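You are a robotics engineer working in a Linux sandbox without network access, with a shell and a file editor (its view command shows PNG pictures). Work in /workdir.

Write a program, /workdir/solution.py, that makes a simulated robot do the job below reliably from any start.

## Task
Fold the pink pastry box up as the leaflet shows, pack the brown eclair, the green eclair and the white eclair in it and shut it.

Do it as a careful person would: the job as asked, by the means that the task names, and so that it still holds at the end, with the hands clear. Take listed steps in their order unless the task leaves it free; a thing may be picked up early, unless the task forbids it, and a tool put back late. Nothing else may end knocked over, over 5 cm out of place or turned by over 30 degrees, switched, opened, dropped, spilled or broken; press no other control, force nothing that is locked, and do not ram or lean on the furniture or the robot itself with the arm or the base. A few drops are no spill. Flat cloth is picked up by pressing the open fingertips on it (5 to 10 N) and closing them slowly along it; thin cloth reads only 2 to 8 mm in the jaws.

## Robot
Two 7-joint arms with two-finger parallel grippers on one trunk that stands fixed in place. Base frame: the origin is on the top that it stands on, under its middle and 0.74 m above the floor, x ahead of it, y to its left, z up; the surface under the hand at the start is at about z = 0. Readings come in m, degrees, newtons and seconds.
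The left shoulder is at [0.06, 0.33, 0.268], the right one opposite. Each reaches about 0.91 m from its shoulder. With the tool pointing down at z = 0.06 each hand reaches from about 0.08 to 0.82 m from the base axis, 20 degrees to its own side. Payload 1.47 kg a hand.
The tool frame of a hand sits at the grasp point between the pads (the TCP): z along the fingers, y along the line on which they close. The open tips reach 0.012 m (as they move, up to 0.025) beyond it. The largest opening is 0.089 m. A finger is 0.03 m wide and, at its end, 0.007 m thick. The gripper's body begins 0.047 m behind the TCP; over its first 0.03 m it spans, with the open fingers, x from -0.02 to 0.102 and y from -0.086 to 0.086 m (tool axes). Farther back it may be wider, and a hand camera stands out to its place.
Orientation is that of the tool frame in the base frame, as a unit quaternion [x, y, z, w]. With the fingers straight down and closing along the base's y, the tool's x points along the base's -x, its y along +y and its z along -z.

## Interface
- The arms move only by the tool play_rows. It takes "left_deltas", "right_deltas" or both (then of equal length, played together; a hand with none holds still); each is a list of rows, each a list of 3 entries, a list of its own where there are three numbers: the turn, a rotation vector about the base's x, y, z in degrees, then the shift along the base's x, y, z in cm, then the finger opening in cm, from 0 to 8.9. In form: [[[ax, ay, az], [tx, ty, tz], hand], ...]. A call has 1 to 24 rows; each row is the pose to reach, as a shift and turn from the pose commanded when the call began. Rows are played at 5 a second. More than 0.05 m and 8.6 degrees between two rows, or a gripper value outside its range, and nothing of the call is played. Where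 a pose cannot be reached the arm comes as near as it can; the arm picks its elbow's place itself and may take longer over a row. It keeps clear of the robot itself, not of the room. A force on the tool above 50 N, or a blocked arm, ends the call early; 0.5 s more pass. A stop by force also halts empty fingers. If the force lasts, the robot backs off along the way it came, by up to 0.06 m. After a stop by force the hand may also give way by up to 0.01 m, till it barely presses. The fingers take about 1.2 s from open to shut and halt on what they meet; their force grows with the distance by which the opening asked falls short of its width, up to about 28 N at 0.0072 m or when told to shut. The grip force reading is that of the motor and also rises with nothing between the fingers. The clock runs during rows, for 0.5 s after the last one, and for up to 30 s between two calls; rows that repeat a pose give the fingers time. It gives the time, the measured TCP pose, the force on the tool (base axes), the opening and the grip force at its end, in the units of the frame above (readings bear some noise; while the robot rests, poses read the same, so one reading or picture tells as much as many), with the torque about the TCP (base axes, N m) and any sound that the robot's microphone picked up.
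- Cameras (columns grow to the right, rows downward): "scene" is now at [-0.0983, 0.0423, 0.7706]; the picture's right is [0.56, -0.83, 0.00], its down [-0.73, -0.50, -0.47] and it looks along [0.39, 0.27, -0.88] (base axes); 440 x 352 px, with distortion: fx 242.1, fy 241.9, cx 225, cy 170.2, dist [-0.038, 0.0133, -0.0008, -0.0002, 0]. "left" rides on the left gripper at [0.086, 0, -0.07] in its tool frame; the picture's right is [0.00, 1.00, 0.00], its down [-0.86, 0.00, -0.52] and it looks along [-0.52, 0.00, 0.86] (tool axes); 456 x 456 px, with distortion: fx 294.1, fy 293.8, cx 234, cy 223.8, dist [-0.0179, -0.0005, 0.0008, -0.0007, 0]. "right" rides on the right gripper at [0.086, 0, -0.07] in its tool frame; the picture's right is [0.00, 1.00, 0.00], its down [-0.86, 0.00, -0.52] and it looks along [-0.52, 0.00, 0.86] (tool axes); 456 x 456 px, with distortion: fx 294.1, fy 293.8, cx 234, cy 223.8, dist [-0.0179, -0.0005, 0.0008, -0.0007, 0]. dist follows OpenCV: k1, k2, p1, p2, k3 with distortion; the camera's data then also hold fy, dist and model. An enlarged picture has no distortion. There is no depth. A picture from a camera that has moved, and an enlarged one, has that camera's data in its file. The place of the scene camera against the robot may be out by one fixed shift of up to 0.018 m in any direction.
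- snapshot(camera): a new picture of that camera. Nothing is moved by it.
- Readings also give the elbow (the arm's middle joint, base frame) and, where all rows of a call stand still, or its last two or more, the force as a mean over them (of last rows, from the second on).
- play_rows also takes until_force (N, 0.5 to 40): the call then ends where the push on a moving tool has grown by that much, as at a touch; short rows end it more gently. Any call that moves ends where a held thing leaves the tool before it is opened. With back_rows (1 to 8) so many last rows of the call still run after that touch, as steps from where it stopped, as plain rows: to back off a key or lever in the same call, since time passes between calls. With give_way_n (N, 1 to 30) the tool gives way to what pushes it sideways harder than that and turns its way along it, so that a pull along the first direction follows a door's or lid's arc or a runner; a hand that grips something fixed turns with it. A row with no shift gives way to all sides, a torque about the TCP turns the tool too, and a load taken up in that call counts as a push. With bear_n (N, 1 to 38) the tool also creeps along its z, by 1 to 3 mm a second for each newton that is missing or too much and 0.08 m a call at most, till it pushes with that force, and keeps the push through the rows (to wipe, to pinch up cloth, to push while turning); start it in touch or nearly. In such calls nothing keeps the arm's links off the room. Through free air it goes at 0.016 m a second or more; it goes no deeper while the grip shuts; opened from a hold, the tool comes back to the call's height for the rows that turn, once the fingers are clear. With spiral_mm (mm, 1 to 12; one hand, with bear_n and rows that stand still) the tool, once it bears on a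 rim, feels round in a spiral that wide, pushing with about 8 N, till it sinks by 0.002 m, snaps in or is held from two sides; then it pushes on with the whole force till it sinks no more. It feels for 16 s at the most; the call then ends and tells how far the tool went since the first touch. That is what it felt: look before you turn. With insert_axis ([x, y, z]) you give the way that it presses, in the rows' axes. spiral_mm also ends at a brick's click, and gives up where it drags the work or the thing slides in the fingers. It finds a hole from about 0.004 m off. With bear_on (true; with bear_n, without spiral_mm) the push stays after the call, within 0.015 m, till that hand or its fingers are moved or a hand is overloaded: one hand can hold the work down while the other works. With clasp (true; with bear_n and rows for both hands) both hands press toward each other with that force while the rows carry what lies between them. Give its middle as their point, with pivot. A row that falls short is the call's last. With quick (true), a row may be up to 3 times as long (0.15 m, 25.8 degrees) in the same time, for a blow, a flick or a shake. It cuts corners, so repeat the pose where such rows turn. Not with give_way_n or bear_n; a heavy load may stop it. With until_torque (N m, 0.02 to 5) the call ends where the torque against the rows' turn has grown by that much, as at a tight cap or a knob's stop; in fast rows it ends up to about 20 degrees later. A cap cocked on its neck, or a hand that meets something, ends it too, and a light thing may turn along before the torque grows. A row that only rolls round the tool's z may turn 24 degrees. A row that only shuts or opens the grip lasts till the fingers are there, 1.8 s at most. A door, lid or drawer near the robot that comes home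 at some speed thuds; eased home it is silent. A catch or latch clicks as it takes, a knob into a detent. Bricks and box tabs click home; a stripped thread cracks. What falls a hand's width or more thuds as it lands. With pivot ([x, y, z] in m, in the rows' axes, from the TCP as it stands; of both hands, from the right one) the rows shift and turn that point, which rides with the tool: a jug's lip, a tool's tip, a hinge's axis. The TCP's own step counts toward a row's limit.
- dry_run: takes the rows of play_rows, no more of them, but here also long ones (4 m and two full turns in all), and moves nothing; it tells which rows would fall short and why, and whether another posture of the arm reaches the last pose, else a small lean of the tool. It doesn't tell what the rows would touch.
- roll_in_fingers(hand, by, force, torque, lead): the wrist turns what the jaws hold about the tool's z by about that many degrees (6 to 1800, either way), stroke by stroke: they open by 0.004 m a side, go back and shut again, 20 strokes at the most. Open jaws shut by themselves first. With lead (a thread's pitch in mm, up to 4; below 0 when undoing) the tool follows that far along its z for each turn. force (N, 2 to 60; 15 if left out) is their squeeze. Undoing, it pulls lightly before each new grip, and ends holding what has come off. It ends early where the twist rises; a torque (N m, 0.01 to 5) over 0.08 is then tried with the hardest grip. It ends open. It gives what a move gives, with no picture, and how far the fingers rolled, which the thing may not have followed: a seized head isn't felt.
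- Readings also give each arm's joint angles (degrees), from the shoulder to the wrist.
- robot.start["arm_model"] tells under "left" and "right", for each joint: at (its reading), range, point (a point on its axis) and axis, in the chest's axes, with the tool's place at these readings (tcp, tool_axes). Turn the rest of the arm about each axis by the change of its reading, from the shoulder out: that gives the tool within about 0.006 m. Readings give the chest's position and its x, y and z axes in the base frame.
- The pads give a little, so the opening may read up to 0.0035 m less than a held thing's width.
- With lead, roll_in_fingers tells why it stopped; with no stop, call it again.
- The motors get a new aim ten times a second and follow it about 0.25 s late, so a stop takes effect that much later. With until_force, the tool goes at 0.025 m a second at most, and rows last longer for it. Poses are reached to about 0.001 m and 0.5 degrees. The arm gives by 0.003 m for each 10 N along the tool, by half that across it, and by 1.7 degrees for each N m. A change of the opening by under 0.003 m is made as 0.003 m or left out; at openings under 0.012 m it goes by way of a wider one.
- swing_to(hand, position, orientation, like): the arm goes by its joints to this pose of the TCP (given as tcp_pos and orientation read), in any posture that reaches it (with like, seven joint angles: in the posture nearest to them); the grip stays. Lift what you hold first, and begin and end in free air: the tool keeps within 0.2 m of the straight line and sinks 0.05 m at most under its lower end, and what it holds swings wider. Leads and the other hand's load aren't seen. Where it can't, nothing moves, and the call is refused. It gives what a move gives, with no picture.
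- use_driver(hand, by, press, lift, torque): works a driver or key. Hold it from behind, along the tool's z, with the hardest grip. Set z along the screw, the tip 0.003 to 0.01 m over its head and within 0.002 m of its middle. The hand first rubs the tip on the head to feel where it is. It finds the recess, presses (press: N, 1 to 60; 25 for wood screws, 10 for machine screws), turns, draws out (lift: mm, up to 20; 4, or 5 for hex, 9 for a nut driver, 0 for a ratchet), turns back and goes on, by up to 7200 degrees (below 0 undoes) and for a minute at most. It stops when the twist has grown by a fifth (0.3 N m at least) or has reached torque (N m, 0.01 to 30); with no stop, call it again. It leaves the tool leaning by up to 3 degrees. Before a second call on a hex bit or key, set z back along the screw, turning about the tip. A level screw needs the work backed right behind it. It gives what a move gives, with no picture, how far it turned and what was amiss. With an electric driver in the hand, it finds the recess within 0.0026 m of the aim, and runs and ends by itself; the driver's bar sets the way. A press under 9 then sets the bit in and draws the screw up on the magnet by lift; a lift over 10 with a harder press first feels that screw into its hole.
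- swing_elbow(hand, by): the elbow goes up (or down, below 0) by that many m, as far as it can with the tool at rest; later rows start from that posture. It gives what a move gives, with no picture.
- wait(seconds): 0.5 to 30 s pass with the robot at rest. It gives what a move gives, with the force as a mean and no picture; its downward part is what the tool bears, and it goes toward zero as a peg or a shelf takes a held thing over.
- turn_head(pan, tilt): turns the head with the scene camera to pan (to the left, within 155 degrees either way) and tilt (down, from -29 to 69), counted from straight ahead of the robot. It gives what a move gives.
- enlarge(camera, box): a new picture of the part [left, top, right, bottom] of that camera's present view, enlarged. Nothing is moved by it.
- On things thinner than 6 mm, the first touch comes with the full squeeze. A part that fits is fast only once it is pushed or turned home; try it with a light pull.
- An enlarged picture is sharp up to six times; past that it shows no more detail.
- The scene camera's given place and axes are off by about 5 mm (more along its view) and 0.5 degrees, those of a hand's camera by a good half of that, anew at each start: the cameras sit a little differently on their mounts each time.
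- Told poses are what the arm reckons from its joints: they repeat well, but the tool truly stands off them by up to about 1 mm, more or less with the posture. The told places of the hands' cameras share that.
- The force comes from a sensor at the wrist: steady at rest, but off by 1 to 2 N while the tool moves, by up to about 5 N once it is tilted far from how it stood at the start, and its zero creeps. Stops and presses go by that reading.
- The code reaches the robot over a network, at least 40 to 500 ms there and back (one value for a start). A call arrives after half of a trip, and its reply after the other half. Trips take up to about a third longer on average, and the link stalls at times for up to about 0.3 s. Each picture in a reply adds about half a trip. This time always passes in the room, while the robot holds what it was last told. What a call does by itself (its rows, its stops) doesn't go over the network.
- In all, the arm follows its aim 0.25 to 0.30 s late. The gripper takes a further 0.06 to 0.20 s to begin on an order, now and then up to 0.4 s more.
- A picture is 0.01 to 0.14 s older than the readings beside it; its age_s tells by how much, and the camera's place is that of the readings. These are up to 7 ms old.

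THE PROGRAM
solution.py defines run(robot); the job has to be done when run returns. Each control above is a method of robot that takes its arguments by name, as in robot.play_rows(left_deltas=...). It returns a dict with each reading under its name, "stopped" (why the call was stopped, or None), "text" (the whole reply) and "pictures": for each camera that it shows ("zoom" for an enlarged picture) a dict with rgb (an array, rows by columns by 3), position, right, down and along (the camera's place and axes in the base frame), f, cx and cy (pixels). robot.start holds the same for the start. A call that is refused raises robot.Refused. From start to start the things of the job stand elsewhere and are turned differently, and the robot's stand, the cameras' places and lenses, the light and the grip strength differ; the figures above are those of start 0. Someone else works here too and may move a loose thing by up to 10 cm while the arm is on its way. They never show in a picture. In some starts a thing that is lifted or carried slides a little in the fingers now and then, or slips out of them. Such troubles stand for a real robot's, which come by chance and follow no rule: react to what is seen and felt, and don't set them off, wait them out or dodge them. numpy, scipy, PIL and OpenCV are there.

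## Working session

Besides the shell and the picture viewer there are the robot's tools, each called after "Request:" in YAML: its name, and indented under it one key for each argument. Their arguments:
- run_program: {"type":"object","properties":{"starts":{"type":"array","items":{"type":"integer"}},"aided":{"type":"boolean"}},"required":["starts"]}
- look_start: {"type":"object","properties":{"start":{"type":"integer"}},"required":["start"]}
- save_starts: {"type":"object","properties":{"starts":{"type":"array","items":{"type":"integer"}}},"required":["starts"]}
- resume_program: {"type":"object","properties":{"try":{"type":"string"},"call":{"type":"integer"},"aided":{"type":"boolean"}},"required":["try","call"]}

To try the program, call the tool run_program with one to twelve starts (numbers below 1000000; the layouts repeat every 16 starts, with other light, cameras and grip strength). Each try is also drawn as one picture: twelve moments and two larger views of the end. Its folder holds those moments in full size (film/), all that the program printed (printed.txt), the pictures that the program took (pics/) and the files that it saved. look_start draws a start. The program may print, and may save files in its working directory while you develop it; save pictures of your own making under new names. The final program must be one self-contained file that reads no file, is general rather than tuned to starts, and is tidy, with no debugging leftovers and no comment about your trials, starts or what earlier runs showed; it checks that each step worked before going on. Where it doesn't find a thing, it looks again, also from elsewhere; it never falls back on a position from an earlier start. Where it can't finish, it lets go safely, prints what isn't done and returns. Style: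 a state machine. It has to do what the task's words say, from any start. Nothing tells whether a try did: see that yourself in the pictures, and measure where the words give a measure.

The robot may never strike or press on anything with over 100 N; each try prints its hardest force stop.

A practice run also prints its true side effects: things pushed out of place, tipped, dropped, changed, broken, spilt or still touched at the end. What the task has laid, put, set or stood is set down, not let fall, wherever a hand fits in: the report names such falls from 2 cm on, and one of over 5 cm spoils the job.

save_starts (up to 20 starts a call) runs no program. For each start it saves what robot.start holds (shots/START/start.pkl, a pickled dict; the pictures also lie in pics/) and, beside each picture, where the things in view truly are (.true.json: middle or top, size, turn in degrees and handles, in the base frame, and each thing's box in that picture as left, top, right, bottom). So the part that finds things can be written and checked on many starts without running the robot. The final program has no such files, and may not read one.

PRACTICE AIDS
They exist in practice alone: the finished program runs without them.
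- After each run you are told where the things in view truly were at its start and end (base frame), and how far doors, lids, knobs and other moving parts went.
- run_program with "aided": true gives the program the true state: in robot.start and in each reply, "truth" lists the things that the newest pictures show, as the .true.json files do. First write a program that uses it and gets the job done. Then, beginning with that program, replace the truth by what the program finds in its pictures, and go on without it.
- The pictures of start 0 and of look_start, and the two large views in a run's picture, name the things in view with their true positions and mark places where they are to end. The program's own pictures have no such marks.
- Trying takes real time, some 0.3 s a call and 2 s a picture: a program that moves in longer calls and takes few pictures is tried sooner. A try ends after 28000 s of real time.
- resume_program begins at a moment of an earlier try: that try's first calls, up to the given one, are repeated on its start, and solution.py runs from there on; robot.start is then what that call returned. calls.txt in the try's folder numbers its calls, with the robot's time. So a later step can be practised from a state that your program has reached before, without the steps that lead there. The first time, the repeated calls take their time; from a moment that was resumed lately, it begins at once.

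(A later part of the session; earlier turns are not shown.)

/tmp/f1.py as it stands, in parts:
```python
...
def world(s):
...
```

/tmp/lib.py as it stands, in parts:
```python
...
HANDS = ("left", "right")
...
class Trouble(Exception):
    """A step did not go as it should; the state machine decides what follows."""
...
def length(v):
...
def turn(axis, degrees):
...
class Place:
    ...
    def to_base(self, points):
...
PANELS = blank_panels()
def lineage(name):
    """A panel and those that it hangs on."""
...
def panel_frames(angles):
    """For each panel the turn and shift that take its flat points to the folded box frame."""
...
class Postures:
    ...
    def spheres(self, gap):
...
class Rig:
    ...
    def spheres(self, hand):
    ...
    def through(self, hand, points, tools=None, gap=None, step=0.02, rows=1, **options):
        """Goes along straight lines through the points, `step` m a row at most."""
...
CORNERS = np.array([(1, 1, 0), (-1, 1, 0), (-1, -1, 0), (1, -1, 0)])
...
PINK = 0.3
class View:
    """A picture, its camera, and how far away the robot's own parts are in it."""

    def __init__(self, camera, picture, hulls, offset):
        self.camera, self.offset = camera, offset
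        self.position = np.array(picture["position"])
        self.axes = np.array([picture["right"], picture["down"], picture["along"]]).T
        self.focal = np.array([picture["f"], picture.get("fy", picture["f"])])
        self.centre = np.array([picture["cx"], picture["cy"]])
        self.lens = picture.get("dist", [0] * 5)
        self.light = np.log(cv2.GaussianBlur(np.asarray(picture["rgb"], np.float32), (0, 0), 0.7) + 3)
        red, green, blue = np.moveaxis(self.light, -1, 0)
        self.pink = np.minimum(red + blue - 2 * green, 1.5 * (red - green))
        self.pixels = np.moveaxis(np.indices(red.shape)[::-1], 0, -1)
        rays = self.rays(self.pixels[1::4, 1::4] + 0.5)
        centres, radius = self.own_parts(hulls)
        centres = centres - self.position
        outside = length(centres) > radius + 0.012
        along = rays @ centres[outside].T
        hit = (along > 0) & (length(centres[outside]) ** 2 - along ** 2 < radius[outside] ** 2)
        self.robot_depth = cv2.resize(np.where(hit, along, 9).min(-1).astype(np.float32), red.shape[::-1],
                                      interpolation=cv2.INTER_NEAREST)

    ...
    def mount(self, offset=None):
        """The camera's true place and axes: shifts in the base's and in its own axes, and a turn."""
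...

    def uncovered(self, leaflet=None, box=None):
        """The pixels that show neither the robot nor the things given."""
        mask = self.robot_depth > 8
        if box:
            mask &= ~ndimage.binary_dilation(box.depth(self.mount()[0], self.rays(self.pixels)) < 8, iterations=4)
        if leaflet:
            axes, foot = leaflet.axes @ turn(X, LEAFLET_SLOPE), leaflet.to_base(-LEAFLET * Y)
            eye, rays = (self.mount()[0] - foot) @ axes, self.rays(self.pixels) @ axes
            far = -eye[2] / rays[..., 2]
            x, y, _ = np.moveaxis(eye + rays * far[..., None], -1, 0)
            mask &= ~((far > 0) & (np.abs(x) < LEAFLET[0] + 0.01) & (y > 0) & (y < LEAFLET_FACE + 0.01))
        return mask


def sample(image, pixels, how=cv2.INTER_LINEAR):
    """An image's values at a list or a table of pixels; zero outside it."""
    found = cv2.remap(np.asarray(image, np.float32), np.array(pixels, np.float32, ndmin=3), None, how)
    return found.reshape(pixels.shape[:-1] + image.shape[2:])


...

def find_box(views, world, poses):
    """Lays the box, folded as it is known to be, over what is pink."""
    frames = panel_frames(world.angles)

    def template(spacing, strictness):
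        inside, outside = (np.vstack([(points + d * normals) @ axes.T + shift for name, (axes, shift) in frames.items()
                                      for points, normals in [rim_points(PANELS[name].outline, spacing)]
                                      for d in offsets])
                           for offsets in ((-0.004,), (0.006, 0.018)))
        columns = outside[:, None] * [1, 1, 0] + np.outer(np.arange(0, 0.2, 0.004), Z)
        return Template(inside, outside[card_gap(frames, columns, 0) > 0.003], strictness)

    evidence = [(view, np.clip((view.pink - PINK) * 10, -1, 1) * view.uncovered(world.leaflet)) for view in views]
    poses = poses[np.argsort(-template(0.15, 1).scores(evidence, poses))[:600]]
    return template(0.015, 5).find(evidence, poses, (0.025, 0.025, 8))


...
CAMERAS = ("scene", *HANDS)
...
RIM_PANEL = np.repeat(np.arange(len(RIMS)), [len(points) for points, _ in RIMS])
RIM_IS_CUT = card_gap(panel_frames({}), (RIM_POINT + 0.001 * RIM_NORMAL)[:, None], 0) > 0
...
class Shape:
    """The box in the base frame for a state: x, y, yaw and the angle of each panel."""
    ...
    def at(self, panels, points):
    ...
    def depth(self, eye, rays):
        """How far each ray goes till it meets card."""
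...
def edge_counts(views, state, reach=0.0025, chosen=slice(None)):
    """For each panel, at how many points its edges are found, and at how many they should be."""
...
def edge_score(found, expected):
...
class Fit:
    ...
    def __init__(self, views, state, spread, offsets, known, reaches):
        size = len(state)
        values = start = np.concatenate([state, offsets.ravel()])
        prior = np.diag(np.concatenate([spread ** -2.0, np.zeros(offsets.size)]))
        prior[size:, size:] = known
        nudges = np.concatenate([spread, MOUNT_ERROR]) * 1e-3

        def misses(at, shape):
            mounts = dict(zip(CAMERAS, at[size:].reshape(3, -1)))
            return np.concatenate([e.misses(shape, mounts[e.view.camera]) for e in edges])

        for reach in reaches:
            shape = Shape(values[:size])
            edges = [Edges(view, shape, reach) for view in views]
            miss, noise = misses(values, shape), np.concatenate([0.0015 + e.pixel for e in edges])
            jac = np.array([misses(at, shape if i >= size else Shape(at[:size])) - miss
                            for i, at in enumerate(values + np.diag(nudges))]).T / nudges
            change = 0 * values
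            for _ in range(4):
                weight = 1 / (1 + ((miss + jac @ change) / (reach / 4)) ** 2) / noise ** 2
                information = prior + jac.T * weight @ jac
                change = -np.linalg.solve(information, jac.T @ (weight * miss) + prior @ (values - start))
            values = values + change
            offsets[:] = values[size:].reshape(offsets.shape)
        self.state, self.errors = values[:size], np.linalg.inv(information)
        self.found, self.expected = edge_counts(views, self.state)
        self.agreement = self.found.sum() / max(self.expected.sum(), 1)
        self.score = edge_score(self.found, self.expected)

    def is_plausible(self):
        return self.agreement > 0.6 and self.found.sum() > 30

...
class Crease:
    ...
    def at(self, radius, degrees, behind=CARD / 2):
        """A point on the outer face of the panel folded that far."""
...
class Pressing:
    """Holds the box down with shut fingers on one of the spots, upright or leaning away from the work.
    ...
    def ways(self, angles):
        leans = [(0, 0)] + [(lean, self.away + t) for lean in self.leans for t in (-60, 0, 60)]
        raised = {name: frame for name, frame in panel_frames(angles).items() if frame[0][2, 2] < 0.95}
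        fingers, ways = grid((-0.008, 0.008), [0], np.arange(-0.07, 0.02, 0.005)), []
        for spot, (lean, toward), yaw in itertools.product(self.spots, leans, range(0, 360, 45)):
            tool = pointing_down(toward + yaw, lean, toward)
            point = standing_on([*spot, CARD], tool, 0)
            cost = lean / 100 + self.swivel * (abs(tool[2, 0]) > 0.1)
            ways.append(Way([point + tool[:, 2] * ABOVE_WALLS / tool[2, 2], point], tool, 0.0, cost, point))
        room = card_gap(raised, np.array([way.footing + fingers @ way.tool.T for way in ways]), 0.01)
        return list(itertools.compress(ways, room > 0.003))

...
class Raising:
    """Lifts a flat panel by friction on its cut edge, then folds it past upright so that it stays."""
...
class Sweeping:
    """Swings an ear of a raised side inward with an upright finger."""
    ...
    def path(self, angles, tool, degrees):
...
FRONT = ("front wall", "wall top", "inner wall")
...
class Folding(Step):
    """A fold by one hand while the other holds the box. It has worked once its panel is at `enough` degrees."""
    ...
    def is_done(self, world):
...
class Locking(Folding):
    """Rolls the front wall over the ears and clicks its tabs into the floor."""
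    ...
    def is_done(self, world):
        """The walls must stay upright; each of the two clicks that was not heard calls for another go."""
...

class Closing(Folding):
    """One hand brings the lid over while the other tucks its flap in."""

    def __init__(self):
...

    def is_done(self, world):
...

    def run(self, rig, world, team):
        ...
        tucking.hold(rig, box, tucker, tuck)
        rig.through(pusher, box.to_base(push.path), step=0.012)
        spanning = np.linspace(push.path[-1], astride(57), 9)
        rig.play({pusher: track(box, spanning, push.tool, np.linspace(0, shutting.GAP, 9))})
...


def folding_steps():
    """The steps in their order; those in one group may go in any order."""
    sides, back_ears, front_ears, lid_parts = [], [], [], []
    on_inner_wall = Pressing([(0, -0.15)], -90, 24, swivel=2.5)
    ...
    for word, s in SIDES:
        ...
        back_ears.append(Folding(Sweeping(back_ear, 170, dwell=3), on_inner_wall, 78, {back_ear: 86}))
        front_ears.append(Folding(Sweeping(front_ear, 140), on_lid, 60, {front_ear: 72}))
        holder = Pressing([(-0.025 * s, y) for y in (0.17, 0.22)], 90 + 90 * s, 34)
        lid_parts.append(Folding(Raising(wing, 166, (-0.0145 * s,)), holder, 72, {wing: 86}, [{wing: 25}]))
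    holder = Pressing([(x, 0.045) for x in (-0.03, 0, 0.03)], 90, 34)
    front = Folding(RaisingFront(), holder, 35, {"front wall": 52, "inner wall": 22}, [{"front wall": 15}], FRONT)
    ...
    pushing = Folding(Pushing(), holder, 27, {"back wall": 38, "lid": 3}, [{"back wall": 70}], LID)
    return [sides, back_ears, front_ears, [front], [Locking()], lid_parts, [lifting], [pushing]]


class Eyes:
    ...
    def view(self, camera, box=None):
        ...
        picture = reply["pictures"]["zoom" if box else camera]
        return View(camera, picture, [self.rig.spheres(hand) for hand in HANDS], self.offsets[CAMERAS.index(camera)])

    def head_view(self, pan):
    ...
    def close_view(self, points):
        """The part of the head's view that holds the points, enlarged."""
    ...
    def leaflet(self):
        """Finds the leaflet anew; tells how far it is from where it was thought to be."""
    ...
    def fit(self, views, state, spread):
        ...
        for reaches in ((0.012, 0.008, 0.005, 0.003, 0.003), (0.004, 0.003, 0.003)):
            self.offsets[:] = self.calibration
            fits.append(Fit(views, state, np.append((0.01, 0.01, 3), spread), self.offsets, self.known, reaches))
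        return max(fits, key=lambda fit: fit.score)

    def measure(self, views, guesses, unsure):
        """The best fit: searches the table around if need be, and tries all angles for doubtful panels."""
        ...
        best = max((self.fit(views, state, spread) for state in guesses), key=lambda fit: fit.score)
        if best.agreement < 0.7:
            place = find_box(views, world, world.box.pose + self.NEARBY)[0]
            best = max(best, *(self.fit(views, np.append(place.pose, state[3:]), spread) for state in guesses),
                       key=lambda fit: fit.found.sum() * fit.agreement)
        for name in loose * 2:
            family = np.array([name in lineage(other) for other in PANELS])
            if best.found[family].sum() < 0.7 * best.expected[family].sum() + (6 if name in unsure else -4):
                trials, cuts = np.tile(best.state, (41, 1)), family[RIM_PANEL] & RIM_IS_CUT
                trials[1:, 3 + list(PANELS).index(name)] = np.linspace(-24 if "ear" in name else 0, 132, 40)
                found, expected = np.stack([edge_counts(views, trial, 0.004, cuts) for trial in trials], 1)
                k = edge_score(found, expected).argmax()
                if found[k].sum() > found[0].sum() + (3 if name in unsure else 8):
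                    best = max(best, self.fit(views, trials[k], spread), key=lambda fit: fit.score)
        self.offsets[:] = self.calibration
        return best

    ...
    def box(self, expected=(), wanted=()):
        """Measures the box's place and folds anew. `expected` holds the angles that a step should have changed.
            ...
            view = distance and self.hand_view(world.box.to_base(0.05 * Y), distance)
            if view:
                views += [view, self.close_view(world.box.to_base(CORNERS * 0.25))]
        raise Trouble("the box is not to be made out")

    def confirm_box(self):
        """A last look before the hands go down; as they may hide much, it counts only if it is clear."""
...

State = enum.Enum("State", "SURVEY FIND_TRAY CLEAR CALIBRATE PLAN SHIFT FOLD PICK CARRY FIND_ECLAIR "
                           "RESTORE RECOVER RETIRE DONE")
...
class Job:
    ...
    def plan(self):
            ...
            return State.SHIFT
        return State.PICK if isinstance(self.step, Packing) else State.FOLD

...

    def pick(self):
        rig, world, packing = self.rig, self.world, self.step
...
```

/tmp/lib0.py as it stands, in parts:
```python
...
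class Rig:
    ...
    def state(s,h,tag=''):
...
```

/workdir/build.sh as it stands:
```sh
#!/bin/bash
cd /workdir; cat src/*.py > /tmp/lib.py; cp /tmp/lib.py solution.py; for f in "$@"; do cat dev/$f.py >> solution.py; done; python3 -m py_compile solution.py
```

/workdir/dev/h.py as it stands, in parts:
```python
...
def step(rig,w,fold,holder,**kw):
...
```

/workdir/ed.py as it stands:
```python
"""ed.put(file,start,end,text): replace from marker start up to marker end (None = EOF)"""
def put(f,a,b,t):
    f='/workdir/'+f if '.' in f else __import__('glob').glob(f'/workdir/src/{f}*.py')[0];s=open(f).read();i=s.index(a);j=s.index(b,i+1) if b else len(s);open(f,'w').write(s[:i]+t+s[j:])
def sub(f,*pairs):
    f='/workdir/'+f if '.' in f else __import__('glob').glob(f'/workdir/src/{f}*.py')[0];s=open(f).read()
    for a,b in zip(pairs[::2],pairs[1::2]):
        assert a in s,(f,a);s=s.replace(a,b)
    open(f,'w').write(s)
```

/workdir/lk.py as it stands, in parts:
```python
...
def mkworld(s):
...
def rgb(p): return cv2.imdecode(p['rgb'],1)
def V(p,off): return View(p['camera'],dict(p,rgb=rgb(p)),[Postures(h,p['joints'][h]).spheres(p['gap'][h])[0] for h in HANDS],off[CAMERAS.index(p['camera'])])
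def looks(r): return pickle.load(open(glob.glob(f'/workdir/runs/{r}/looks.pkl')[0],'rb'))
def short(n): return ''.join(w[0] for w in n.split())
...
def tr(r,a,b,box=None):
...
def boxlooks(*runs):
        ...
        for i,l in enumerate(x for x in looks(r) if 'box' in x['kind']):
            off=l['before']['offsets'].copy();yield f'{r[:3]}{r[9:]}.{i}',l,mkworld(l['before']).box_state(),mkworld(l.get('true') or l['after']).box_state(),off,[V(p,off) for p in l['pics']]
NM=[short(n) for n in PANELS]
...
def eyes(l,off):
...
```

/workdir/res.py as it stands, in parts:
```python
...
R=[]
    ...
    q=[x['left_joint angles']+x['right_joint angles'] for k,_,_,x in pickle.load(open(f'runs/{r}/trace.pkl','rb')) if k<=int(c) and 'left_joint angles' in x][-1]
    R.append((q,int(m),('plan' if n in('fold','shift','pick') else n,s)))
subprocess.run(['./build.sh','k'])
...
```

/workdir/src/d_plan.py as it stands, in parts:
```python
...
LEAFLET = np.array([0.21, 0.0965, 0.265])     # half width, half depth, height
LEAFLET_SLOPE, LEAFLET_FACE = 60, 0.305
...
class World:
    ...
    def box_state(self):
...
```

```bash
cd /workdir && cp -r src src_072 && python3 - <<'E'
from ed import *
put('e','    def uncovered(','def sample(','''    def uncovered(self, leaflet=None, box=None, step=1):
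        """The pixels that show neither the robot nor the things given."""
        mask, rays = self.robot_depth[::step, ::step] > 8, self.rays(self.pixels[::step, ::step])
        if box:
            mask &= ~ndimage.binary_dilation(box.depth(self.mount()[0], rays) < 8, iterations=4)
        if leaflet:
            axes, foot = leaflet.axes @ turn(X, LEAFLET_SLOPE), leaflet.to_base(-LEAFLET * Y)
            eye, rays = (self.mount()[0] - foot) @ axes, rays @ axes
            far = -eye[2] / rays[..., 2]
            x, y, _ = np.moveaxis(eye + rays * far[..., None], -1, 0)
            mask &= ~((far > 0) & (np.abs(x) < LEAFLET[0] + 0.01) & (y > 0) & (y < LEAFLET_FACE + 0.01))
        return mask

    def stray_card(self, box, step=6):
        """How much that is pink shows round a shape of the box but not on it, in square cm."""
        eye, rays = self.mount()[0], self.rays(self.pixels[::step, ::step])
        middle = box.at(0, 0.08 * Y + 0.04 * Z) - eye
        stray = (self.pink[::step, ::step] > PINK) & self.uncovered(self.leaflet, step=step)
        stray &= (box.depth(eye, rays) > 8) & (length(np.cross(rays, middle)) < 0.28)
        return ndimage.binary_erosion(stray).sum() * (100 * step * length(middle) / self.focal[0]) ** 2


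''')
sub('e','''    def __init__(self, camera, picture, hulls, offset):
        self.camera, self.offset = camera, offset
''','''    def __init__(self, camera, picture, hulls, offset, leaflet):
        self.camera, self.offset, self.leaflet = camera, offset, leaflet
''','''        self.score = edge_score(self.found, self.expected)
''','''        self.stray = sum(view.stray_card(Shape(self.state)) for view in views)
        self.score = edge_score(self.found, self.expected) - self.stray
''','''return self.agreement > 0.6 and self.found.sum() > 30''','''return self.agreement > 0.6 and self.found.sum() > 30 + 3 * self.stray''')
sub('h','''        return View(camera, picture, [self.rig.spheres(hand) for hand in HANDS], self.offsets[CAMERAS.index(camera)])
''','''        hulls = [self.rig.spheres(hand) for hand in HANDS]
        return View(camera, picture, hulls, self.offsets[CAMERAS.index(camera)], self.world.leaflet)
''','''        if best.agreement < 0.7:
''','''        if best.agreement < 0.7 or not best.is_plausible():
''','''key=lambda fit: fit.found.sum() * fit.agreement)''','''key=lambda fit: fit.found.sum() * fit.agreement - fit.stray)''')
sub('lk.py','def V(p,off): return','def V(p,off,lf=None): return',"off[CAMERAS.index(p['camera'])])\ndef looks","off[CAMERAS.index(p['camera'])],lf)\ndef looks","[V(p,off) for p in l['pics']]","[V(p,off,mkworld(l['before']).leaflet) for p in l['pics']]")
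sub('g','''class Closing(Folding):''','''class Reviewing(Step):
    """Stands for folds that later work may have undone: they are looked at, and made again if need be."""

    def __init__(self, title, steps):
        self.title, self.steps = title, steps

    def best(self, rig, world, box, angles):
        return 0, None


class Closing(Folding):''',
'''    sides, back_ears, front_ears, lid_parts = [], [], [], []''','''    sides, back_ears, front_ears, lid_parts, back_ears_again = [], [], [], [], []''',
'''        front_ears.append(''','''        back_ears_again.append(Folding(Sweeping(back_ear, 160, dwell=3), on_lid, 81, {back_ear: 87}))
        front_ears.append(''',
'''Raising(wing, 166, (-0.0145 * s,)), holder, 72, {wing: 86}''','''Raising(wing, 171, (-0.0145 * s,)), holder, 78, {wing: 88}''',
'''[Locking()], lid_parts, [lifting], [pushing]]''','''[Locking()], lid_parts,
            [Reviewing("checking the back ears", back_ears_again)], [lifting], [pushing]]''',
'''Pressing([(x, 0.045) for x in (-0.03, 0, 0.03)], 90, 34)''','''Pressing([(-0.025, 0.035), (0, 0.045), (0.025, 0.035)], 90, 34)''',
'''        rig.through(pusher, box.to_base(push.path), step=0.012)
''','''        rig.through(pusher, box.to_base(push.path[:-3]), step=0.012)
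        if rig.through(pusher, box.to_base(push.path[-3:]), step=0.005, until_force=18):
            rig.through(pusher, box.to_base([*push.path[-3:2:-1], push.path[3] - 0.05 * push.tool[:, 2]]))
            raise Trouble("the lid does not go into the box")
''')
sub('f','''        return list(itertools.compress(ways, room > 0.003))''','''        for way, lack in zip(ways, np.maximum(0.012 - room, 0)):
            way.cost += 100 * lack
        return list(itertools.compress(ways, room > 0.003))''')
sub('j','''PLAN SHIFT FOLD PICK''','''PLAN SHIFT FOLD REVIEW PICK''',
'''        return State.PICK if isinstance(self.step, Packing) else State.FOLD''','''        return {Packing: State.PICK, Reviewing: State.REVIEW}.get(type(self.step), State.FOLD)''',
'''    def pick(self):''','''    def review(self):
        """Puts the folds that have come undone back on the list."""
        angles = {step.name: self.world.angles[step.name] for step in self.step.steps}
        self.eyes.box(angles, angles)
        self.groups[0] = [step for step in self.step.steps if not step.is_done(self.world)]
        return State.PLAN

    def pick(self):''')
E
./build.sh k; sed -n '76,175p' src/d_plan.py
cat > /tmp/m2.py <<'E'
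# re-measure saved looks; print errors against truth
T=time.time();n=0
for name,l,s0,st,off,vs in boxlooks(*sys.argv[1].split()):
    if not l.get('true') or not eval(sys.argv[2],dict(c=l['before']['call'],k=l['kind'],l=l)): continue
    e=eyes(l,off);w=e.world;exp=l['args'][0] if l['args'] else {};G=[w.box_state()]
    if exp: w.angles.update(exp);G.insert(0,w.box_state())
    f=e.measure(vs,G,exp);d=(f.state-st)*np.r_[1e3,1e3,np.ones(len(st)-2)];n+=1
    bad=[f'{k}{v:+.0f}' for k,v,lim in zip(['x','y','yaw']+NM,d,[2.5,2.5,1]+[30 if p in FRONT[1:] else 8 for p in PANELS]) if abs(v)>lim]
    if bad or not f.is_plausible(): print(name,l['before']['call'],l['kind'][0],round(f.agreement,2),f.found.sum(),round(f.stray),f.is_plausible(),*bad)
print(n,round((time.time()-T)/n,1))
E
./py '072_start57' 'c>725 or 330<c<340' < /tmp/m2.py; ./py '072_start48 072_start54 072_start60' 'k!="box" or c>500' < /tmp/m2.py
./py <<'E'
tr('072_start60',66,84)
E
```

```text
class Way:
    """One way for a hand to do its share of a step: TCP points in the box frame, from free air."""

    def __init__(self, points, tool, gap, cost=0.0, footing=0 * X, **details):
        self.points = np.array(points)
        self.tools = np.broadcast_to(tool, (len(points), 3, 3))
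        self.tool = self.tools[0]
        self.gap = gap
        self.cost = cost
        self.footing = footing    # a point that needs the table under it
        self.thrust = 0 * X       # a push from there, which must not turn the box round its holder
        self.__dict__.update(details)


class Choice:
    """A way together with the hand and the postures that carry it out."""

    def __init__(self, hand, way, joints, cost):
        self.hand, self.way, self.joints, self.cost = hand, way, joints, cost
        self.spheres = Postures(hand, joints).spheres(way.gap)


def tightness(gap, wanted=0.03):
    return 3 * np.maximum(1 - gap / wanted, 0) ** 2


def choices(world, box, angles, hand, now, ways, most=40, worked=()):
    """The best postures in which one arm can go the ways, with the box at the given place."""
    if not ways:
        return []
    points = box.to_base([way.points for way in ways])
    tools = box.axes @ np.array([way.tools for way in ways])
    hull = points[:, :, None] + hand_centres(ways[0].gap) @ transposed(tools)
    frames = {name: frame for name, frame in panel_frames(angles).items() if name not in worked}
    free = np.nonzero((np.min(world.thing_gaps(hand, hull, RADIUS[LINK == 7]), (0, 2)) > LEAST_GAP)
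                      & (card_gap(frames, box.to_local(hull[:, :, :-4]), RADIUS[PALM]).min(1) > 0.001)
                      & (world.table_margin(box.to_base([way.footing for way in ways])) > 0.015))[0]
    joints, which = solve_postures(hand, points[free, 0], tools[free, 0])
    which = free[which]
    cost = np.array([way.cost for way in ways])[which] + length((joints - now) * [1, 1, 1, 1, 1, 1, 0.6]) / 250
    for posture in world.shunned[hand]:
        cost += 1.5 * (np.abs(joints - posture).max(1) < 35)
    track, worst = joints[:, None], np.zeros(len(joints))
    for k in range(points.shape[1]):
        if not len(joints):
            return []
        good = np.ones(len(joints), bool)
        if k:
            joints, good = follow(hand, joints, points[which, k], tools[which, k])
            track = np.concatenate([track, joints[:, None]], 1)
        arm = Postures(hand, joints)
        gap = np.min(world.room_gaps(hand, arm.spheres(ways[0].gap)), 0)
        jac = arm.jacobian() * np.array([1, 1, 1, 0.25, 0.25, 0.25])[:, None]
        agility = np.sqrt(np.abs(np.linalg.eigvalsh(jac @ transposed(jac))[:, 0]))
        good &= (gap > LEAST_GAP) & (joint_margin(joints) > 8) & (agility > 0.025)
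        worst = np.maximum(worst, tightness(gap) + tightness(joint_margin(joints), 25) + tightness(agility, 0.07)
                           + 2 * np.maximum(0.5 - arm.elbow[:, 2], 0))
        joints, which, cost, track, worst = (a[good] for a in (joints, which, cost, track, worst))
    kept, left = [], np.argsort(cost + worst)
    while len(left) and len(kept) < most:
        i = left[0]
        kept.append(Choice(hand, ways[which[i]], track[i], cost[i] + worst[i]))
        left = left[(which[left] != which[i]) | (np.abs(track[left, 0] - track[i, 0]).max(1) > 40)]
    return kept


def cost_of(plan):
    return plan[0]


def best_team(workers, holders):
    """The cheapest pair of choices that keep clear of each other, and its cost."""
    best = (np.inf, None)
    if holders:
        held = np.array([holder.spheres[:, MOVING] for holder in holders])
        costs = np.array([holder.cost for holder in holders])
        spots = np.array([holder.way.footing for holder in holders])
        for worker in workers:
            if worker.cost + costs[0] > best[0]:
                break
            work, r = worker.spheres[:, MOVING], ROOMY[MOVING]
            gap = np.min([hull_gap(held[:, -1], r, spheres, r) for spheres in work]
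                         + [hull_gap(held[:, 0], r, work[k], r) for k in (0, -1)], 0)
            lever = np.cross(spots - worker.way.footing, worker.way.thrust)[:, 2]
            total = np.where(gap > LEAST_GAP, worker.cost + costs + tightness(gap) + (lever / 0.05) ** 4, np.inf)
            if total.min() < best[0]:
                best = (total.min(), [worker, holders[total.argmin()]])
    return best


class Route:
    """Finds a way by the joints for one arm while the other stands still."""

    def __init__(self, world, hand, gap, other_spheres, start, goal):
        self.world, self.hand, self.gap, self.other = world, hand, gap, other_spheres
        self.frames = panel_frames(world.angles)
        self.ends, self.margin = np.array([start, goal]), 0.03
        self.end_gaps = self.clearances(self.ends)

    def clearances(self, joints):
07257.21 335 b 0.66 651 27 True lfe+13 rfe+17
07257.52 732 b 0.55 324 471 False bw+71 l+79 llw+10 rlw+9
2 14.9
07254.41 575 b 0.86 368 0 True bw+8 l-10
87 0.6
70 l 4 [-26.4  -4.5  36.4] F [ 0. -0. -0.] 0 
71 l 10 [-26.3  -4.8  30.6] F [ 0. -0. -0.] 0 stopped in row 8 (
72 l 13 [-25.8  -3.9  30. ] F [-7. -4. 31.] 0 
73 r 4 [153.1 -48.5  29.9] F [ 0.  0. -0.] 0 
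74 r 11 [153.2 -48.7  20.5] F [ 0.  0. -0.] 0 
75 r 1 [153.2 -48.5  25.8] F [ 0.  0. -0.] 0 
76 r 17 [142.9 -48.7  25.9] F [1. 0. 0.] 0 stopped in row 14 
77 r 13 [141.2 -49.5  25.5] F [ 0.  0. -1.] 0 stopped in row 5 (
78 l 1 [-26.2  -3.6  30.9] F [-0. -0.  2.] 8 
79 l 4 [-36.6  18.8  95.4] F [ 1.  0. -0.] 8 
80 r 1 [141.1 -49.2  25.6] F [ 0.  0. -1.] 8 
81 r 4 [139.7 -73.4  91.6] F [ 0.  0. -0.] 8 
```

```bash
cd /workdir && ./py <<'E'
for name,l,s0,st,off,vs in boxlooks('072_start57'):
    if l['before']['call']!=732: continue
    for V_ in (vs[:3],vs):
        e=eyes(l,off);w=e.world;exp=l['args'][0];G=[w.box_state()];w.angles.update(exp);G.insert(0,w.box_state())
        f0=e.fit
        def fit(views,state,spread):
            f=f0(views,state,spread);i=[3+list(PANELS).index(n) for n in('back wall','lid','lid flap')]
            print(state[i].round(),'->',((f.state-st)[:3]*[1e3,1e3,1]).round(),f.state[i].round(),f.found.sum(),round(f.agreement,2),round(f.stray));return f
        e.fit=fit;e.measure(V_,G,exp);print('true',st[[3+list(PANELS).index(n) for n in('back wall','lid','lid flap')]]);fit(V_,st,[3]*len(PANELS))
    print([(p['call'],[round(t['now']) for t in p['truth'] if t['name'] in('pink pastry box back wall','pink pastry box lid')],[np.round(t['centre'],3).tolist()+[t['yaw']] for t in p['truth'] if t['name']=='pink pastry box']) for p in l['pics']])
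E
```

```text
[88. 93. 86.] -> [ 28.  -8. -22.] [102.  90.  82.] 46 0.11 241
[31.  5. 46.] -> [ 31. -10. -20.] [29.  4. 46.] 44 0.12 213
[88. 93. 86.] -> [-130. -177.   -3.] [88. 93. 86.] 2 0.03 650
[31.  5. 46.] -> [-122. -166.   -1.] [34.  7. 44.] 29 0.14 426
[29.  4. 46.] -> [ 29. -11. -20.] [32.  4. 46.] 55 0.14 202
true [39.2 18.3 47.8]
[39. 18. 48.] -> [ 1. -1. -1.] [39. 18. 48.] 266 0.56 85
[88. 93. 86.] -> [ 26.  -8. -19.] [103.  92.  84.] 82 0.13 525
[31.  5. 46.] -> [ 29.  -9. -20.] [29.  4. 46.] 66 0.1 317
[88. 93. 86.] -> [ -14. -172.   -6.] [89. 93. 86.] 11 0.03 1161
[31.  5. 46.] -> [ -17. -172.   -5.] [30.  7. 46.] 28 0.05 974
[125.   4.  46.] -> [ 21.  -5. -21.] [115.  15.  46.] 114 0.19 381
[115.  95.  46.] -> [ 11.   1. -11.] [ 98. 100.  51.] 194 0.29 460
[115.  15.  46.] -> [ 14.  -2. -14.] [113.   9.  45.] 180 0.26 331
[113.   9.  45.] -> [ 2. -1. -1.] [91. 39. 45.] 391 0.62 328
[95. 39. 45.] -> [ 1. -1. -1.] [90. 46. 47.] 359 0.58 324
[ 91. 129.  45.] -> [ 1. -0. -0.] [ 90. 129.  45.] 397 0.59 464
[91. 39. 45.] -> [ 1. -1. -1.] [90. 40. 44.] 415 0.67 328
[90. 40. 44.] -> [ 1. -1. -1.] [90. 40. 43.] 428 0.73 315
true [39.2 18.3 47.8]
[39. 18. 48.] -> [ 1. -0. -0.] [38. 18. 48.] 506 0.68 86
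[(733, [40, 91], [[0.065, -0.163, 0.002, -54.0]]), (734, [40, 91], [[0.065, -0.163, 0.002, -54.0]]), (735, [40, 91], [[0.065, -0.163, 0.002, -54.0]]), (747, [18, 39], [[0.065, -0.162, 0.002, -53.0]]), (748, [18, 39], [[0.065, -0.162, 0.002, -53.0]])]
```

```bash
cd /workdir && python3 - <<'E'
from ed import *
sub('e','''def find_box(views, world, poses):
    """Lays the box, folded as it is known to be, over what is pink."""
    frames = panel_frames(world.angles)
''','''def find_box(views, world, poses, folds=()):
    """Lays the box, with its panels folded that far, over what is pink."""
    frames = panel_frames(dict(zip(PANELS, folds)))
''')
sub('h','''            place = find_box(views, world, world.box.pose + self.NEARBY)[0]
            best = max(best, *(self.fit(views, np.append(place.pose, state[3:]), spread) for state in guesses),
                       key=lambda fit: fit.found.sum() * fit.agreement - fit.stray)
''','''            for folds in np.array(guesses)[:, 3:]:
                place = find_box(views, world, world.box.pose + self.NEARBY, folds)[0]
                best = max(best, self.fit(views, np.append(place.pose, folds), spread),
                           key=lambda fit: fit.found.sum() * fit.agreement - fit.stray)
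''','''            if view:
                views += [view, self.close_view(world.box.to_base(CORNERS * 0.25))]
        raise Trouble("the box is not to be made out")
''','''            if view:
                views = views * int(fit.is_plausible()) + [view, self.close_view(world.box.to_base(CORNERS * 0.25))]
        world.angles.update(zip(PANELS, guesses[-1][3:]))
        raise Trouble("the box is not to be made out")
''')
E
./build.sh k; ./py <<'E'
for name,l,s0,st,off,vs in boxlooks('072_start57'):
    if l['before']['call']!=732: continue
    for V_ in (vs[:3],vs[3:]):
        e=eyes(l,off);w=e.world;exp=l['args'][0];G=[w.box_state()];w.angles.update(exp);G.insert(0,w.box_state())
        f0=e.fit;i=[3+list(PANELS).index(n) for n in('back wall','lid','lid flap')]
        def fit(views,state,spread):
            f=f0(views,state,spread)
            print(state[i].round(),'->',((f.state-st)[:3]*[1e3,1e3,1]).round(),f.state[i].round(),f.found.sum(),round(f.agreement,2),round(f.stray));return f
        e.fit=fit;f=e.measure(V_,G,exp);print('RESULT',f.state[i],f.is_plausible())
# review of the ears on saved looks
ears=['left back ear','right back ear'];ix=[3+list(PANELS).index(n) for n in ears]
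for r in sorted(glob.glob('runs/072*/looks.pkl'))+sorted(glob.glob('runs/068*/looks.pkl')):
  out=[]
  for name,l,s0,st,off,vs in boxlooks(r.split('/')[1]):
    a=l['after']['angles']
    if not(l.get('true') and a['lid flap']>30 and min(a['left lid wing'],a['right lid wing'])>70 and a['back wall']<5): continue
    e=eyes(l,off);w=e.world=mkworld(l['after']);f=e.measure(vs,[w.box_state()],ears)
    out.append(' '.join(f"{f.state[i]:.0f}/{st[i]:.0f}±{f.errors[i,i]**.5:.0f}" for i in ix))
  print(r[5:16],*out[:3],sep=' | ')
E
```

```text
[88. 93. 86.] -> [ 28.  -8. -22.] [102.  90.  82.] 46 0.11 241
[31.  5. 46.] -> [ 31. -10. -20.] [29.  4. 46.] 44 0.12 213
[88. 93. 86.] -> [-130. -177.   -3.] [88. 93. 86.] 2 0.03 650
[31.  5. 46.] -> [ -68. -172.  -72.] [31.  5. 46.] 0 0.0 726
[29.  4. 46.] -> [ 29. -11. -20.] [32.  4. 46.] 55 0.14 202
RESULT [32.472  4.452 46.181] False
[88. 93. 86.] -> [ 23.  -4. -19.] [94. 82. 85.] 64 0.22 278
[31.  5. 46.] -> [ 28.  -8. -21.] [31.  5. 46.] 25 0.09 111
[88. 93. 86.] -> [-114.  133.  -36.] [89. 93. 86.] 3 0.13 582
[31.  5. 46.] -> [ 1.  1. -1.] [42. 14. 46.] 246 0.87 0
[42. 14. 44.] -> [1. 1. 0.] [40. 18. 44.] 253 0.89 0
[40. 17. 44.] -> [1. 1. 0.] [39. 18. 44.] 248 0.87 0
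[40. 18. 41.] -> [1. 1. 0.] [39. 19. 44.] 258 0.87 0
RESULT [38.566 18.695 43.578] True
072_start48 | -1/87±2 87/84±2 | 88/87±2 85/84±1
072_start50 | 86/84±1 87/86±1 | 86/84±1 88/88±1
072_start51 | 88/85±2 78/67±7 | 86/85±1 68/67±1 | 85/85±2 68/67±1
072_start54 | 89/87±1 89/86±2 | 88/87±1 87/88±1
072_start57 | 88/86±1 88/87±1 | 87/86±2 87/87±2
072_start58 | 1/83±1 89/86±2 | 84/83±1 87/86±1
072_start60 | 88/86±2 89/85±4 | 88/86±1 86/85±1 | 87/86±2 85/85±1
072_start69 | 89/87±2 90/85±4 | 88/87±2 86/85±1 | 87/87±2 85/85±1
068_start17 | 82/80±2 83/82±1 | 81/82±1 83/82±2
068_start18 | 85/80±4 83/80±2 | 82/80±2 82/83±1
068_start21
068_start24 | 84/82±4 87/83±2 | 84/82±2 85/85±1
068_start25 | 83/81±1 83/80±2 | 83/81±2 82/80±2
068_start29 | 84/80±4 84/81±2 | 81/80±2 84/81±7 | 81/80±1 82/81±2
068_start30 | -0/83±1 84/82±2 | 84/83±2 84/82±2
068_start31 | 80/80±2 81/80±1 | 80/80±3 77/80±4
```

```bash
cd /workdir && python3 - <<'E'
from ed import *
put('h','''        for name in loose * 2:''','''        self.offsets[:] = self.calibration
        return best''','''        for name in loose * 2:
            family, i = np.array([name in lineage(other) for other in PANELS]), 3 + list(PANELS).index(name)
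            if best.found[family].sum() < 0.7 * best.expected[family].sum() + (6 if name in unsure else -4):
                trials, cuts = np.tile(best.state, (41, 1)), family[RIM_PANEL] & RIM_IS_CUT
                least = min(state[i] for state in guesses) - 40 if "ear" in name else 0
                trials[1:, i] = np.linspace(max(least, -24), 132, 40)
                found, expected = np.stack([edge_counts(views, trial, 0.004, cuts) for trial in trials], 1)
                k = edge_score(found, expected).argmax()
                if found[k].sum() > found[0].sum() + (3 if name in unsure else 8):
                    best = max(best, self.fit(views, trials[k], spread), key=lambda fit: fit.score)
''')
E
./build.sh k; awk 'length>120' /tmp/lib.py; grep -n "FOLD.*lw\|FOLD.* lf\|FOLD.* bw" runs/072_start57/log.txt runs/072_start51/log.txt | head -20; python3 res.py 072_start51:488; tail -c 100 solution.py | head -c 20
```

```text
runs/072_start57/log.txt:19:FOLD #216 t503 lfe 3
runs/072_start57/log.txt:38:FOLD #405 t933 llw 2
runs/072_start57/log.txt:42:FOLD #454 t1059 lf 2
runs/072_start57/log.txt:44:FOLD #477 t1110 rlw 2
runs/072_start57/log.txt:46:FOLD #500 t1160 bw 2
runs/072_start57/log.txt:49:FOLD #548 t1263 bw 2
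runs/072_start51/log.txt:23:FOLD #240 t537 lfe 2
runs/072_start51/log.txt:40:FOLD #405 t887 llw 2
runs/072_start51/log.txt:43:FOLD #433 t951 lf 3
runs/072_start51/log.txt:46:FOLD #461 t1007 rlw 2
runs/072_start51/log.txt:52:FOLD #510 t1136 bw 2
runs/072_start51/log.txt:58:FOLD #539 t1184 bw 2
runs/072_start51/log.txt:63:FOLD #562 t1228 bw 3
runs/072_start51/log.txt:67:FOLD #582 t1256 bw 3
0\x8c\x0fright front
```

Request:
resume_program:
  try: "072_start51"
  call: 488
  aided: true

```text
start 51: the program ran to its end; ended at 1423 s after 171 calls; force stops 0; side effects: none; picture: runs/073_start51/film.png
truly, at the start (base frame, m): pink pastry box middle [0.087, -0.156, 0.002], turned -27.0 degrees; eclair middle [0.06, -0.521, 0.017], turned -31.0 degrees; pink pastry box inside top [0.088, -0.155, 0.003], turned -27.0 degrees; eclair middle [0.119, -0.551, 0.017], turned -28.0 degrees; eclair middle [0.178, -0.581, 0.017], turned -24.0 degrees; pink pastry box right lid wing middle [0.253, -0.03, 0.002], turned to 0.0 degrees (shut 90.0, open 0.0); door lever middle [0.361, -0.886, 0.281], turned to -0.0 degrees (shut 0.0, open 40.0); pink pastry box right back ear middle [0.221, -0.118, 0.002], turned to 0.0 degrees (shut 90.0, open 0.0); eclair tray middle [0.119, -0.551, 0.005], turned -28.0 degrees; pink pastry box lid flap middle [0.208, 0.084, 0.002], turned to 0.0 degrees (shut 90.0, open 0.0); pink pastry box lid middle [0.17, 0.008, 0.002], turned to 0.0 degrees (shut 90.0, open 0.0); pink pastry box right side middle [0.178, -0.202, 0.002], turned to -0.0 degrees (shut 90.0, open 0.0); pink pastry box back wall middle [0.13, -0.072, 0.002], turned to -0.0 degrees (shut 90.0, open 0.0)
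truly, at the end (base frame, m): pink pastry box middle [0.121, -0.112, 0.002], turned -64.0 degrees; eclair middle [0.06, -0.521, 0.017], turned -31.0 degrees; pink pastry box inside top [0.123, -0.112, 0.003], turned -64.0 degrees; eclair middle [0.178, -0.581, 0.017], turned -24.0 degrees; pink pastry box wall top middle [0.062, -0.142, 0.053], turned to 79.8 degrees (shut 90.0, open 0.0); pink pastry box lid flap middle [0.311, -0.019, 0.111], turned to 49.3 degrees (shut 90.0, open 0.0); pink pastry box inner wall middle [0.065, -0.14, 0.029], turned to 99.3 degrees (shut 90.0, open 0.0); pink pastry box front wall middle [0.059, -0.143, 0.027], turned to 89.5 degrees (shut 90.0, open 0.0); pink pastry box right front ear middle [0.083, -0.184, 0.028], turned to 89.6 degrees (shut 90.0, open 0.0); pink pastry box left front ear middle [0.041, -0.099, 0.028], turned to 89.6 degrees (shut 90.0, open 0.0); pink pastry box right side middle [0.155, -0.182, 0.027], turned to 88.7 degrees (shut 90.0, open 0.0); pink pastry box left side middle [0.087, -0.043, 0.027], turned to 88.7 degrees (shut 90.0, open 0.0); pink pastry box left back ear middle [0.162, -0.038, 0.028], turned to 82.1 degrees (shut 90.0, open 0.0); pink pastry box right back ear middle [0.21, -0.124, 0.028], turned to 73.0 degrees (shut 90.0, open 0.0); pink pastry box right lid wing middle [0.293, -0.11, 0.062], turned to 83.0 degrees (shut 90.0, open 0.0); pink pastry box lid middle [0.27, -0.039, 0.046], turned to 43.9 degrees (shut 90.0, open 0.0)
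truly, parts that move: pink pastry box right lid wing turns from 90 (shut) to 0 (open) degrees: 0 at the start, 0 to 161.2 on the way, 83 at the end; door lever turns from 0 (shut) to 40 (open) degrees: -0 at the start, -0 to -0 on the way, -0 at the end; pink pastry box right back ear turns from 90 (shut) to 0 (open) degrees: 0 at the start, -3.1 to 86.1 on the way, 73 at the end; pink pastry box lid flap turns from 90 (shut) to 0 (open) degrees: 0 at the start, 0 to 97.3 on the way, 49.3 at the end; pink pastry box lid turns from 90 (shut) to 0 (open) degrees: 0 at the start, -0.1 to 84.2 on the way, 43.9 at the end; pink pastry box right side turns from 90 (shut) to 0 (open) degrees: -0 at the start, -0 to 136.3 on the way, 88.7 at the end; pink pastry box back wall turns from 90 (shut) to 0 (open) degrees: -0 at the start, -0.8 to 0.5 on the way, -0 at the end; pink pastry box inner wall turns from 90 (shut) to 0 (open) degrees: 0 at the start, 0 to 133.9 on the way, 99.3 at the end
Not done: folding the back wall, packing the brown eclair, packing the green eclair, making room for the last eclair, packing the white eclair, folding the lid
```

```bash
cd /workdir && head -8 runs/073_start51/log.txt | cut -c1-120; python3 - <<'E'
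from ed import *
sub('res.py',"    R.append(","    if len(s['groups'])>=7 and int(r[:3])<73: s['groups'].insert(-7,['checking the back ears'])\n    R.append(")
E
python3 res.py 072_start51:488:6 072_start57:405
```

```text
SHIFT #490 t1072 
  box  ERRrbe+19
  box  ERRrbe+19
FOLD #508 t1128 bw 2
  box  ERRrbe+19
  box  bw=9 ERRbw+9 l-13 rbe+18
TROUBLE folding the back wall has not worked fold:2421
RECOVER #535 t1178 
```

Request:
resume_program:
  try: "072_start51"
  call: 488
  aided: true

```text
start 51: the program ran to its end; ended at 1275 s after 103 calls; force stops 0; side effects: none; picture: runs/074_start51/film.png
truly, at the start (base frame, m): pink pastry box middle [0.087, -0.156, 0.002], turned -27.0 degrees; eclair middle [0.06, -0.521, 0.017], turned -31.0 degrees; pink pastry box inside top [0.088, -0.155, 0.003], turned -27.0 degrees; eclair middle [0.119, -0.551, 0.017], turned -28.0 degrees; eclair middle [0.178, -0.581, 0.017], turned -24.0 degrees; pink pastry box right lid wing middle [0.253, -0.03, 0.002], turned to 0.0 degrees (shut 90.0, open 0.0); door lever middle [0.361, -0.886, 0.281], turned to -0.0 degrees (shut 0.0, open 40.0); pink pastry box right back ear middle [0.221, -0.118, 0.002], turned to 0.0 degrees (shut 90.0, open 0.0); eclair tray middle [0.119, -0.551, 0.005], turned -28.0 degrees; pink pastry box lid flap middle [0.208, 0.084, 0.002], turned to 0.0 degrees (shut 90.0, open 0.0); pink pastry box lid middle [0.17, 0.008, 0.002], turned to 0.0 degrees (shut 90.0, open 0.0); pink pastry box right side middle [0.178, -0.202, 0.002], turned to -0.0 degrees (shut 90.0, open 0.0); pink pastry box back wall middle [0.13, -0.072, 0.002], turned to -0.0 degrees (shut 90.0, open 0.0)
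truly, at the end (base frame, m): pink pastry box middle [0.164, -0.077, 0.002], turned -17.0 degrees; eclair middle [0.06, -0.521, 0.017], turned -31.0 degrees; pink pastry box inside top [0.165, -0.076, 0.003], turned -17.0 degrees; eclair middle [0.119, -0.551, 0.017], turned -28.0 degrees; eclair middle [0.178, -0.581, 0.017], turned -24.0 degrees; pink pastry box lid flap middle [0.226, 0.122, 0.134], turned to 48.6 degrees (shut 90.0, open 0.0); pink pastry box wall top middle [0.144, -0.14, 0.053], turned to 80.1 degrees (shut 90.0, open 0.0); pink pastry box inner wall middle [0.146, -0.137, 0.029], turned to 99.0 degrees (shut 90.0, open 0.0); pink pastry box front wall middle [0.143, -0.144, 0.027], turned to 89.5 degrees (shut 90.0, open 0.0); pink pastry box right front ear middle [0.19, -0.155, 0.027], turned to 89.6 degrees (shut 90.0, open 0.0); pink pastry box left front ear middle [0.099, -0.126, 0.028], turned to 89.6 degrees (shut 90.0, open 0.0); pink pastry box right side middle [0.237, -0.1, 0.027], turned to 89.1 degrees (shut 90.0, open 0.0); pink pastry box lid middle [0.211, 0.075, 0.073], turned to 3.4 degrees (shut 90.0, open 0.0); pink pastry box left side middle [0.09, -0.055, 0.027], turned to 88.7 degrees (shut 90.0, open 0.0); pink pastry box right back ear middle [0.23, -0.028, 0.027], turned to 87.5 degrees (shut 90.0, open 0.0); pink pastry box left lid wing middle [0.138, 0.087, 0.089], turned to 85.0 degrees (shut 90.0, open 0.0)
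truly, parts that move: pink pastry box right lid wing turns from 90 (shut) to 0 (open) degrees: 0 at the start, 0 to 97.9 on the way, 83.6 at the end; door lever turns from 0 (shut) to 40 (open) degrees: -0 at the start, -0 to -0 on the way, -0 at the end; pink pastry box right back ear turns from 90 (shut) to 0 (open) degrees: 0 at the start, 0 to 87.6 on the way, 87.5 at the end; pink pastry box lid flap turns from 90 (shut) to 0 (open) degrees: 0 at the start, 0 to 48.9 on the way, 48.6 at the end; pink pastry box lid turns from 90 (shut) to 0 (open) degrees: 0 at the start, -1.8 to 8.4 on the way, 3.4 at the end; pink pastry box right side turns from 90 (shut) to 0 (open) degrees: -0 at the start, -0 to 89.3 on the way, 89.1 at the end; pink pastry box back wall turns from 90 (shut) to 0 (open) degrees: -0 at the start, -0.1 to 36.3 on the way, 36.3 at the end; pink pastry box left lid wing turns from 90 (shut) to 0 (open) degrees: 85.1 at the start, 85 to 85.1 on the way, 85 at the end
Not done: packing the brown eclair, packing the green eclair, making room for the last eclair, packing the white eclair, folding the lid
```

Request:
resume_program:
  try: "072_start57"
  call: 405
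  aided: true

```text
start 57: the program ran to its end; ended at 1748 s after 384 calls; force stops 0; side effects: none; picture: runs/075_start57/film.png
truly, at the start (base frame, m): pink pastry box middle [0.151, 0.184, 0.002], turned 157.0 degrees; eclair middle [0.242, 0.431, 0.017], turned -6.0 degrees; pink pastry box inside top [0.15, 0.183, 0.003], turned 157.0 degrees; eclair middle [0.308, 0.428, 0.017], turned -3.0 degrees; eclair middle [0.374, 0.425, 0.017], turned 0.0 degrees; leaflet middle [0.364, 0.029, 0.133], turned -129.0 degrees; pink pastry box left side middle [0.245, 0.144, 0.002], turned to -0.0 degrees (shut 90.0, open 0.0); pink pastry box left back ear middle [0.207, 0.057, 0.002], turned to 0.0 degrees (shut 90.0, open 0.0); door lever middle [0.371, 0.882, 0.281], turned to -0.0 degrees (shut 0.0, open 40.0); pink pastry box left front ear middle [0.282, 0.231, 0.002], turned to -0.0 degrees (shut 90.0, open 0.0); eclair tray middle [0.308, 0.428, 0.005], turned -3.0 degrees; pink pastry box left lid wing middle [0.16, -0.024, 0.002], turned to 0.0 degrees (shut 90.0, open 0.0); pink pastry box back wall middle [0.113, 0.098, 0.002], turned to -0.0 degrees (shut 90.0, open 0.0); pink pastry box front wall middle [0.189, 0.271, 0.002], turned to -0.0 degrees (shut 90.0, open 0.0); pink pastry box lid middle [0.077, 0.015, 0.002], turned to 0.0 degrees (shut 90.0, open 0.0); pink pastry box inner wall middle [0.211, 0.324, 0.002], turned to 0.0 degrees (shut 90.0, open 0.0)
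truly, at the end (base frame, m): pink pastry box inside top [0.102, 0.107, 0.003], turned -123.0 degrees
truly, parts that move: pink pastry box left side turns from 90 (shut) to 0 (open) degrees: -0 at the start, -0 to 137.5 on the way, 89.4 at the end; pink pastry box left back ear turns from 90 (shut) to 0 (open) degrees: 0 at the start, -5 to 90 on the way, 89.4 at the end; door lever turns from 0 (shut) to 40 (open) degrees: -0 at the start, -0 to -0 on the way, -0 at the end; pink pastry box left front ear turns from 90 (shut) to 0 (open) degrees: -0 at the start, -5 to 122.1 on the way, 89.6 at the end; pink pastry box left lid wing turns from 90 (shut) to 0 (open) degrees: 0 at the start, 0 to 164.1 on the way, 87.9 at the end; pink pastry box back wall turns from 90 (shut) to 0 (open) degrees: -0 at the start, -0.8 to 90.5 on the way, 87.6 at the end; pink pastry box front wall turns from 90 (shut) to 0 (open) degrees: -0 at the start, -0.1 to 100.3 on the way, 89.6 at the end; pink pastry box lid turns from 90 (shut) to 0 (open) degrees: 0 at the start, -1.4 to 93.5 on the way, 93.5 at the end
The box is folded, packed and shut.
```

```bash
cd /workdir && cut -c1-130 runs/074_start51/log.txt; python3 lg.py 075 | cut -c1-400; ./py '075' < /tmp/wg.py; ./py <<'E'
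ang('074_start51',0,999,'lbe rbe bw l')
E
```

```text
REVIEW #490 t1072 
  box  rbe=69  v5
SHIFT #499 t1084 
FOLD #516 t1135 rbe 1
  box  rbe=89 
FOLD #537 t1173 bw 3
  box  bw=12 
FOLD #568 t1227 bw 2
  box  bw=36 
SHIFT #591 t1273 
PICK #591 t1273 
END t1273 real 351 left 5
start57 RESTORE #747 lf (440 154 177.0) lf (481 275 -127.8) 9|TROUBLE the leaflet has been moved restore move_leaflet |END real 1832 left 0 shifts 4
075.57 T 85.8 88.5 0 2 2 2 4
490 box [-0.3  0.7 -0. ] [178.  -63.6 363.3] bw-0 l0 lbe82 rbe67
504 conf [-0.7 -0.1  0.1] [178.  -63.7 363.4] bw-0 l0 lbe82 rbe67
513 box [-0.7 -0.4  0.1] [164.3 -78.1 342.8] bw-0 l0 lbe82 rbe67
524 conf [-0.9 -1.2  0.2] [164.3 -77.9 342.8] bw-0 l0 lbe82 rbe67
534 box [-0.8 -1.3  0.3] [164.  -77.8 342.7] bw-0 l0 lbe82 rbe88
552 conf [ 0.1 -0.4  0.1] [164.  -77.9 342.7] bw0 l0 lbe84 rbe88
565 box [-0.1 -0.3 -0.1] [164.  -77.7 342.6] bw15 l1 lbe86 rbe88
577 conf [-0.3 -0.8  0.2] [163.9 -77.8 342.6] bw15 l-2 lbe86 rbe88
588 box [-0.1 -0.4  0.3] [163.9 -77.4 342.6] bw36 l3 lbe87 rbe88
```

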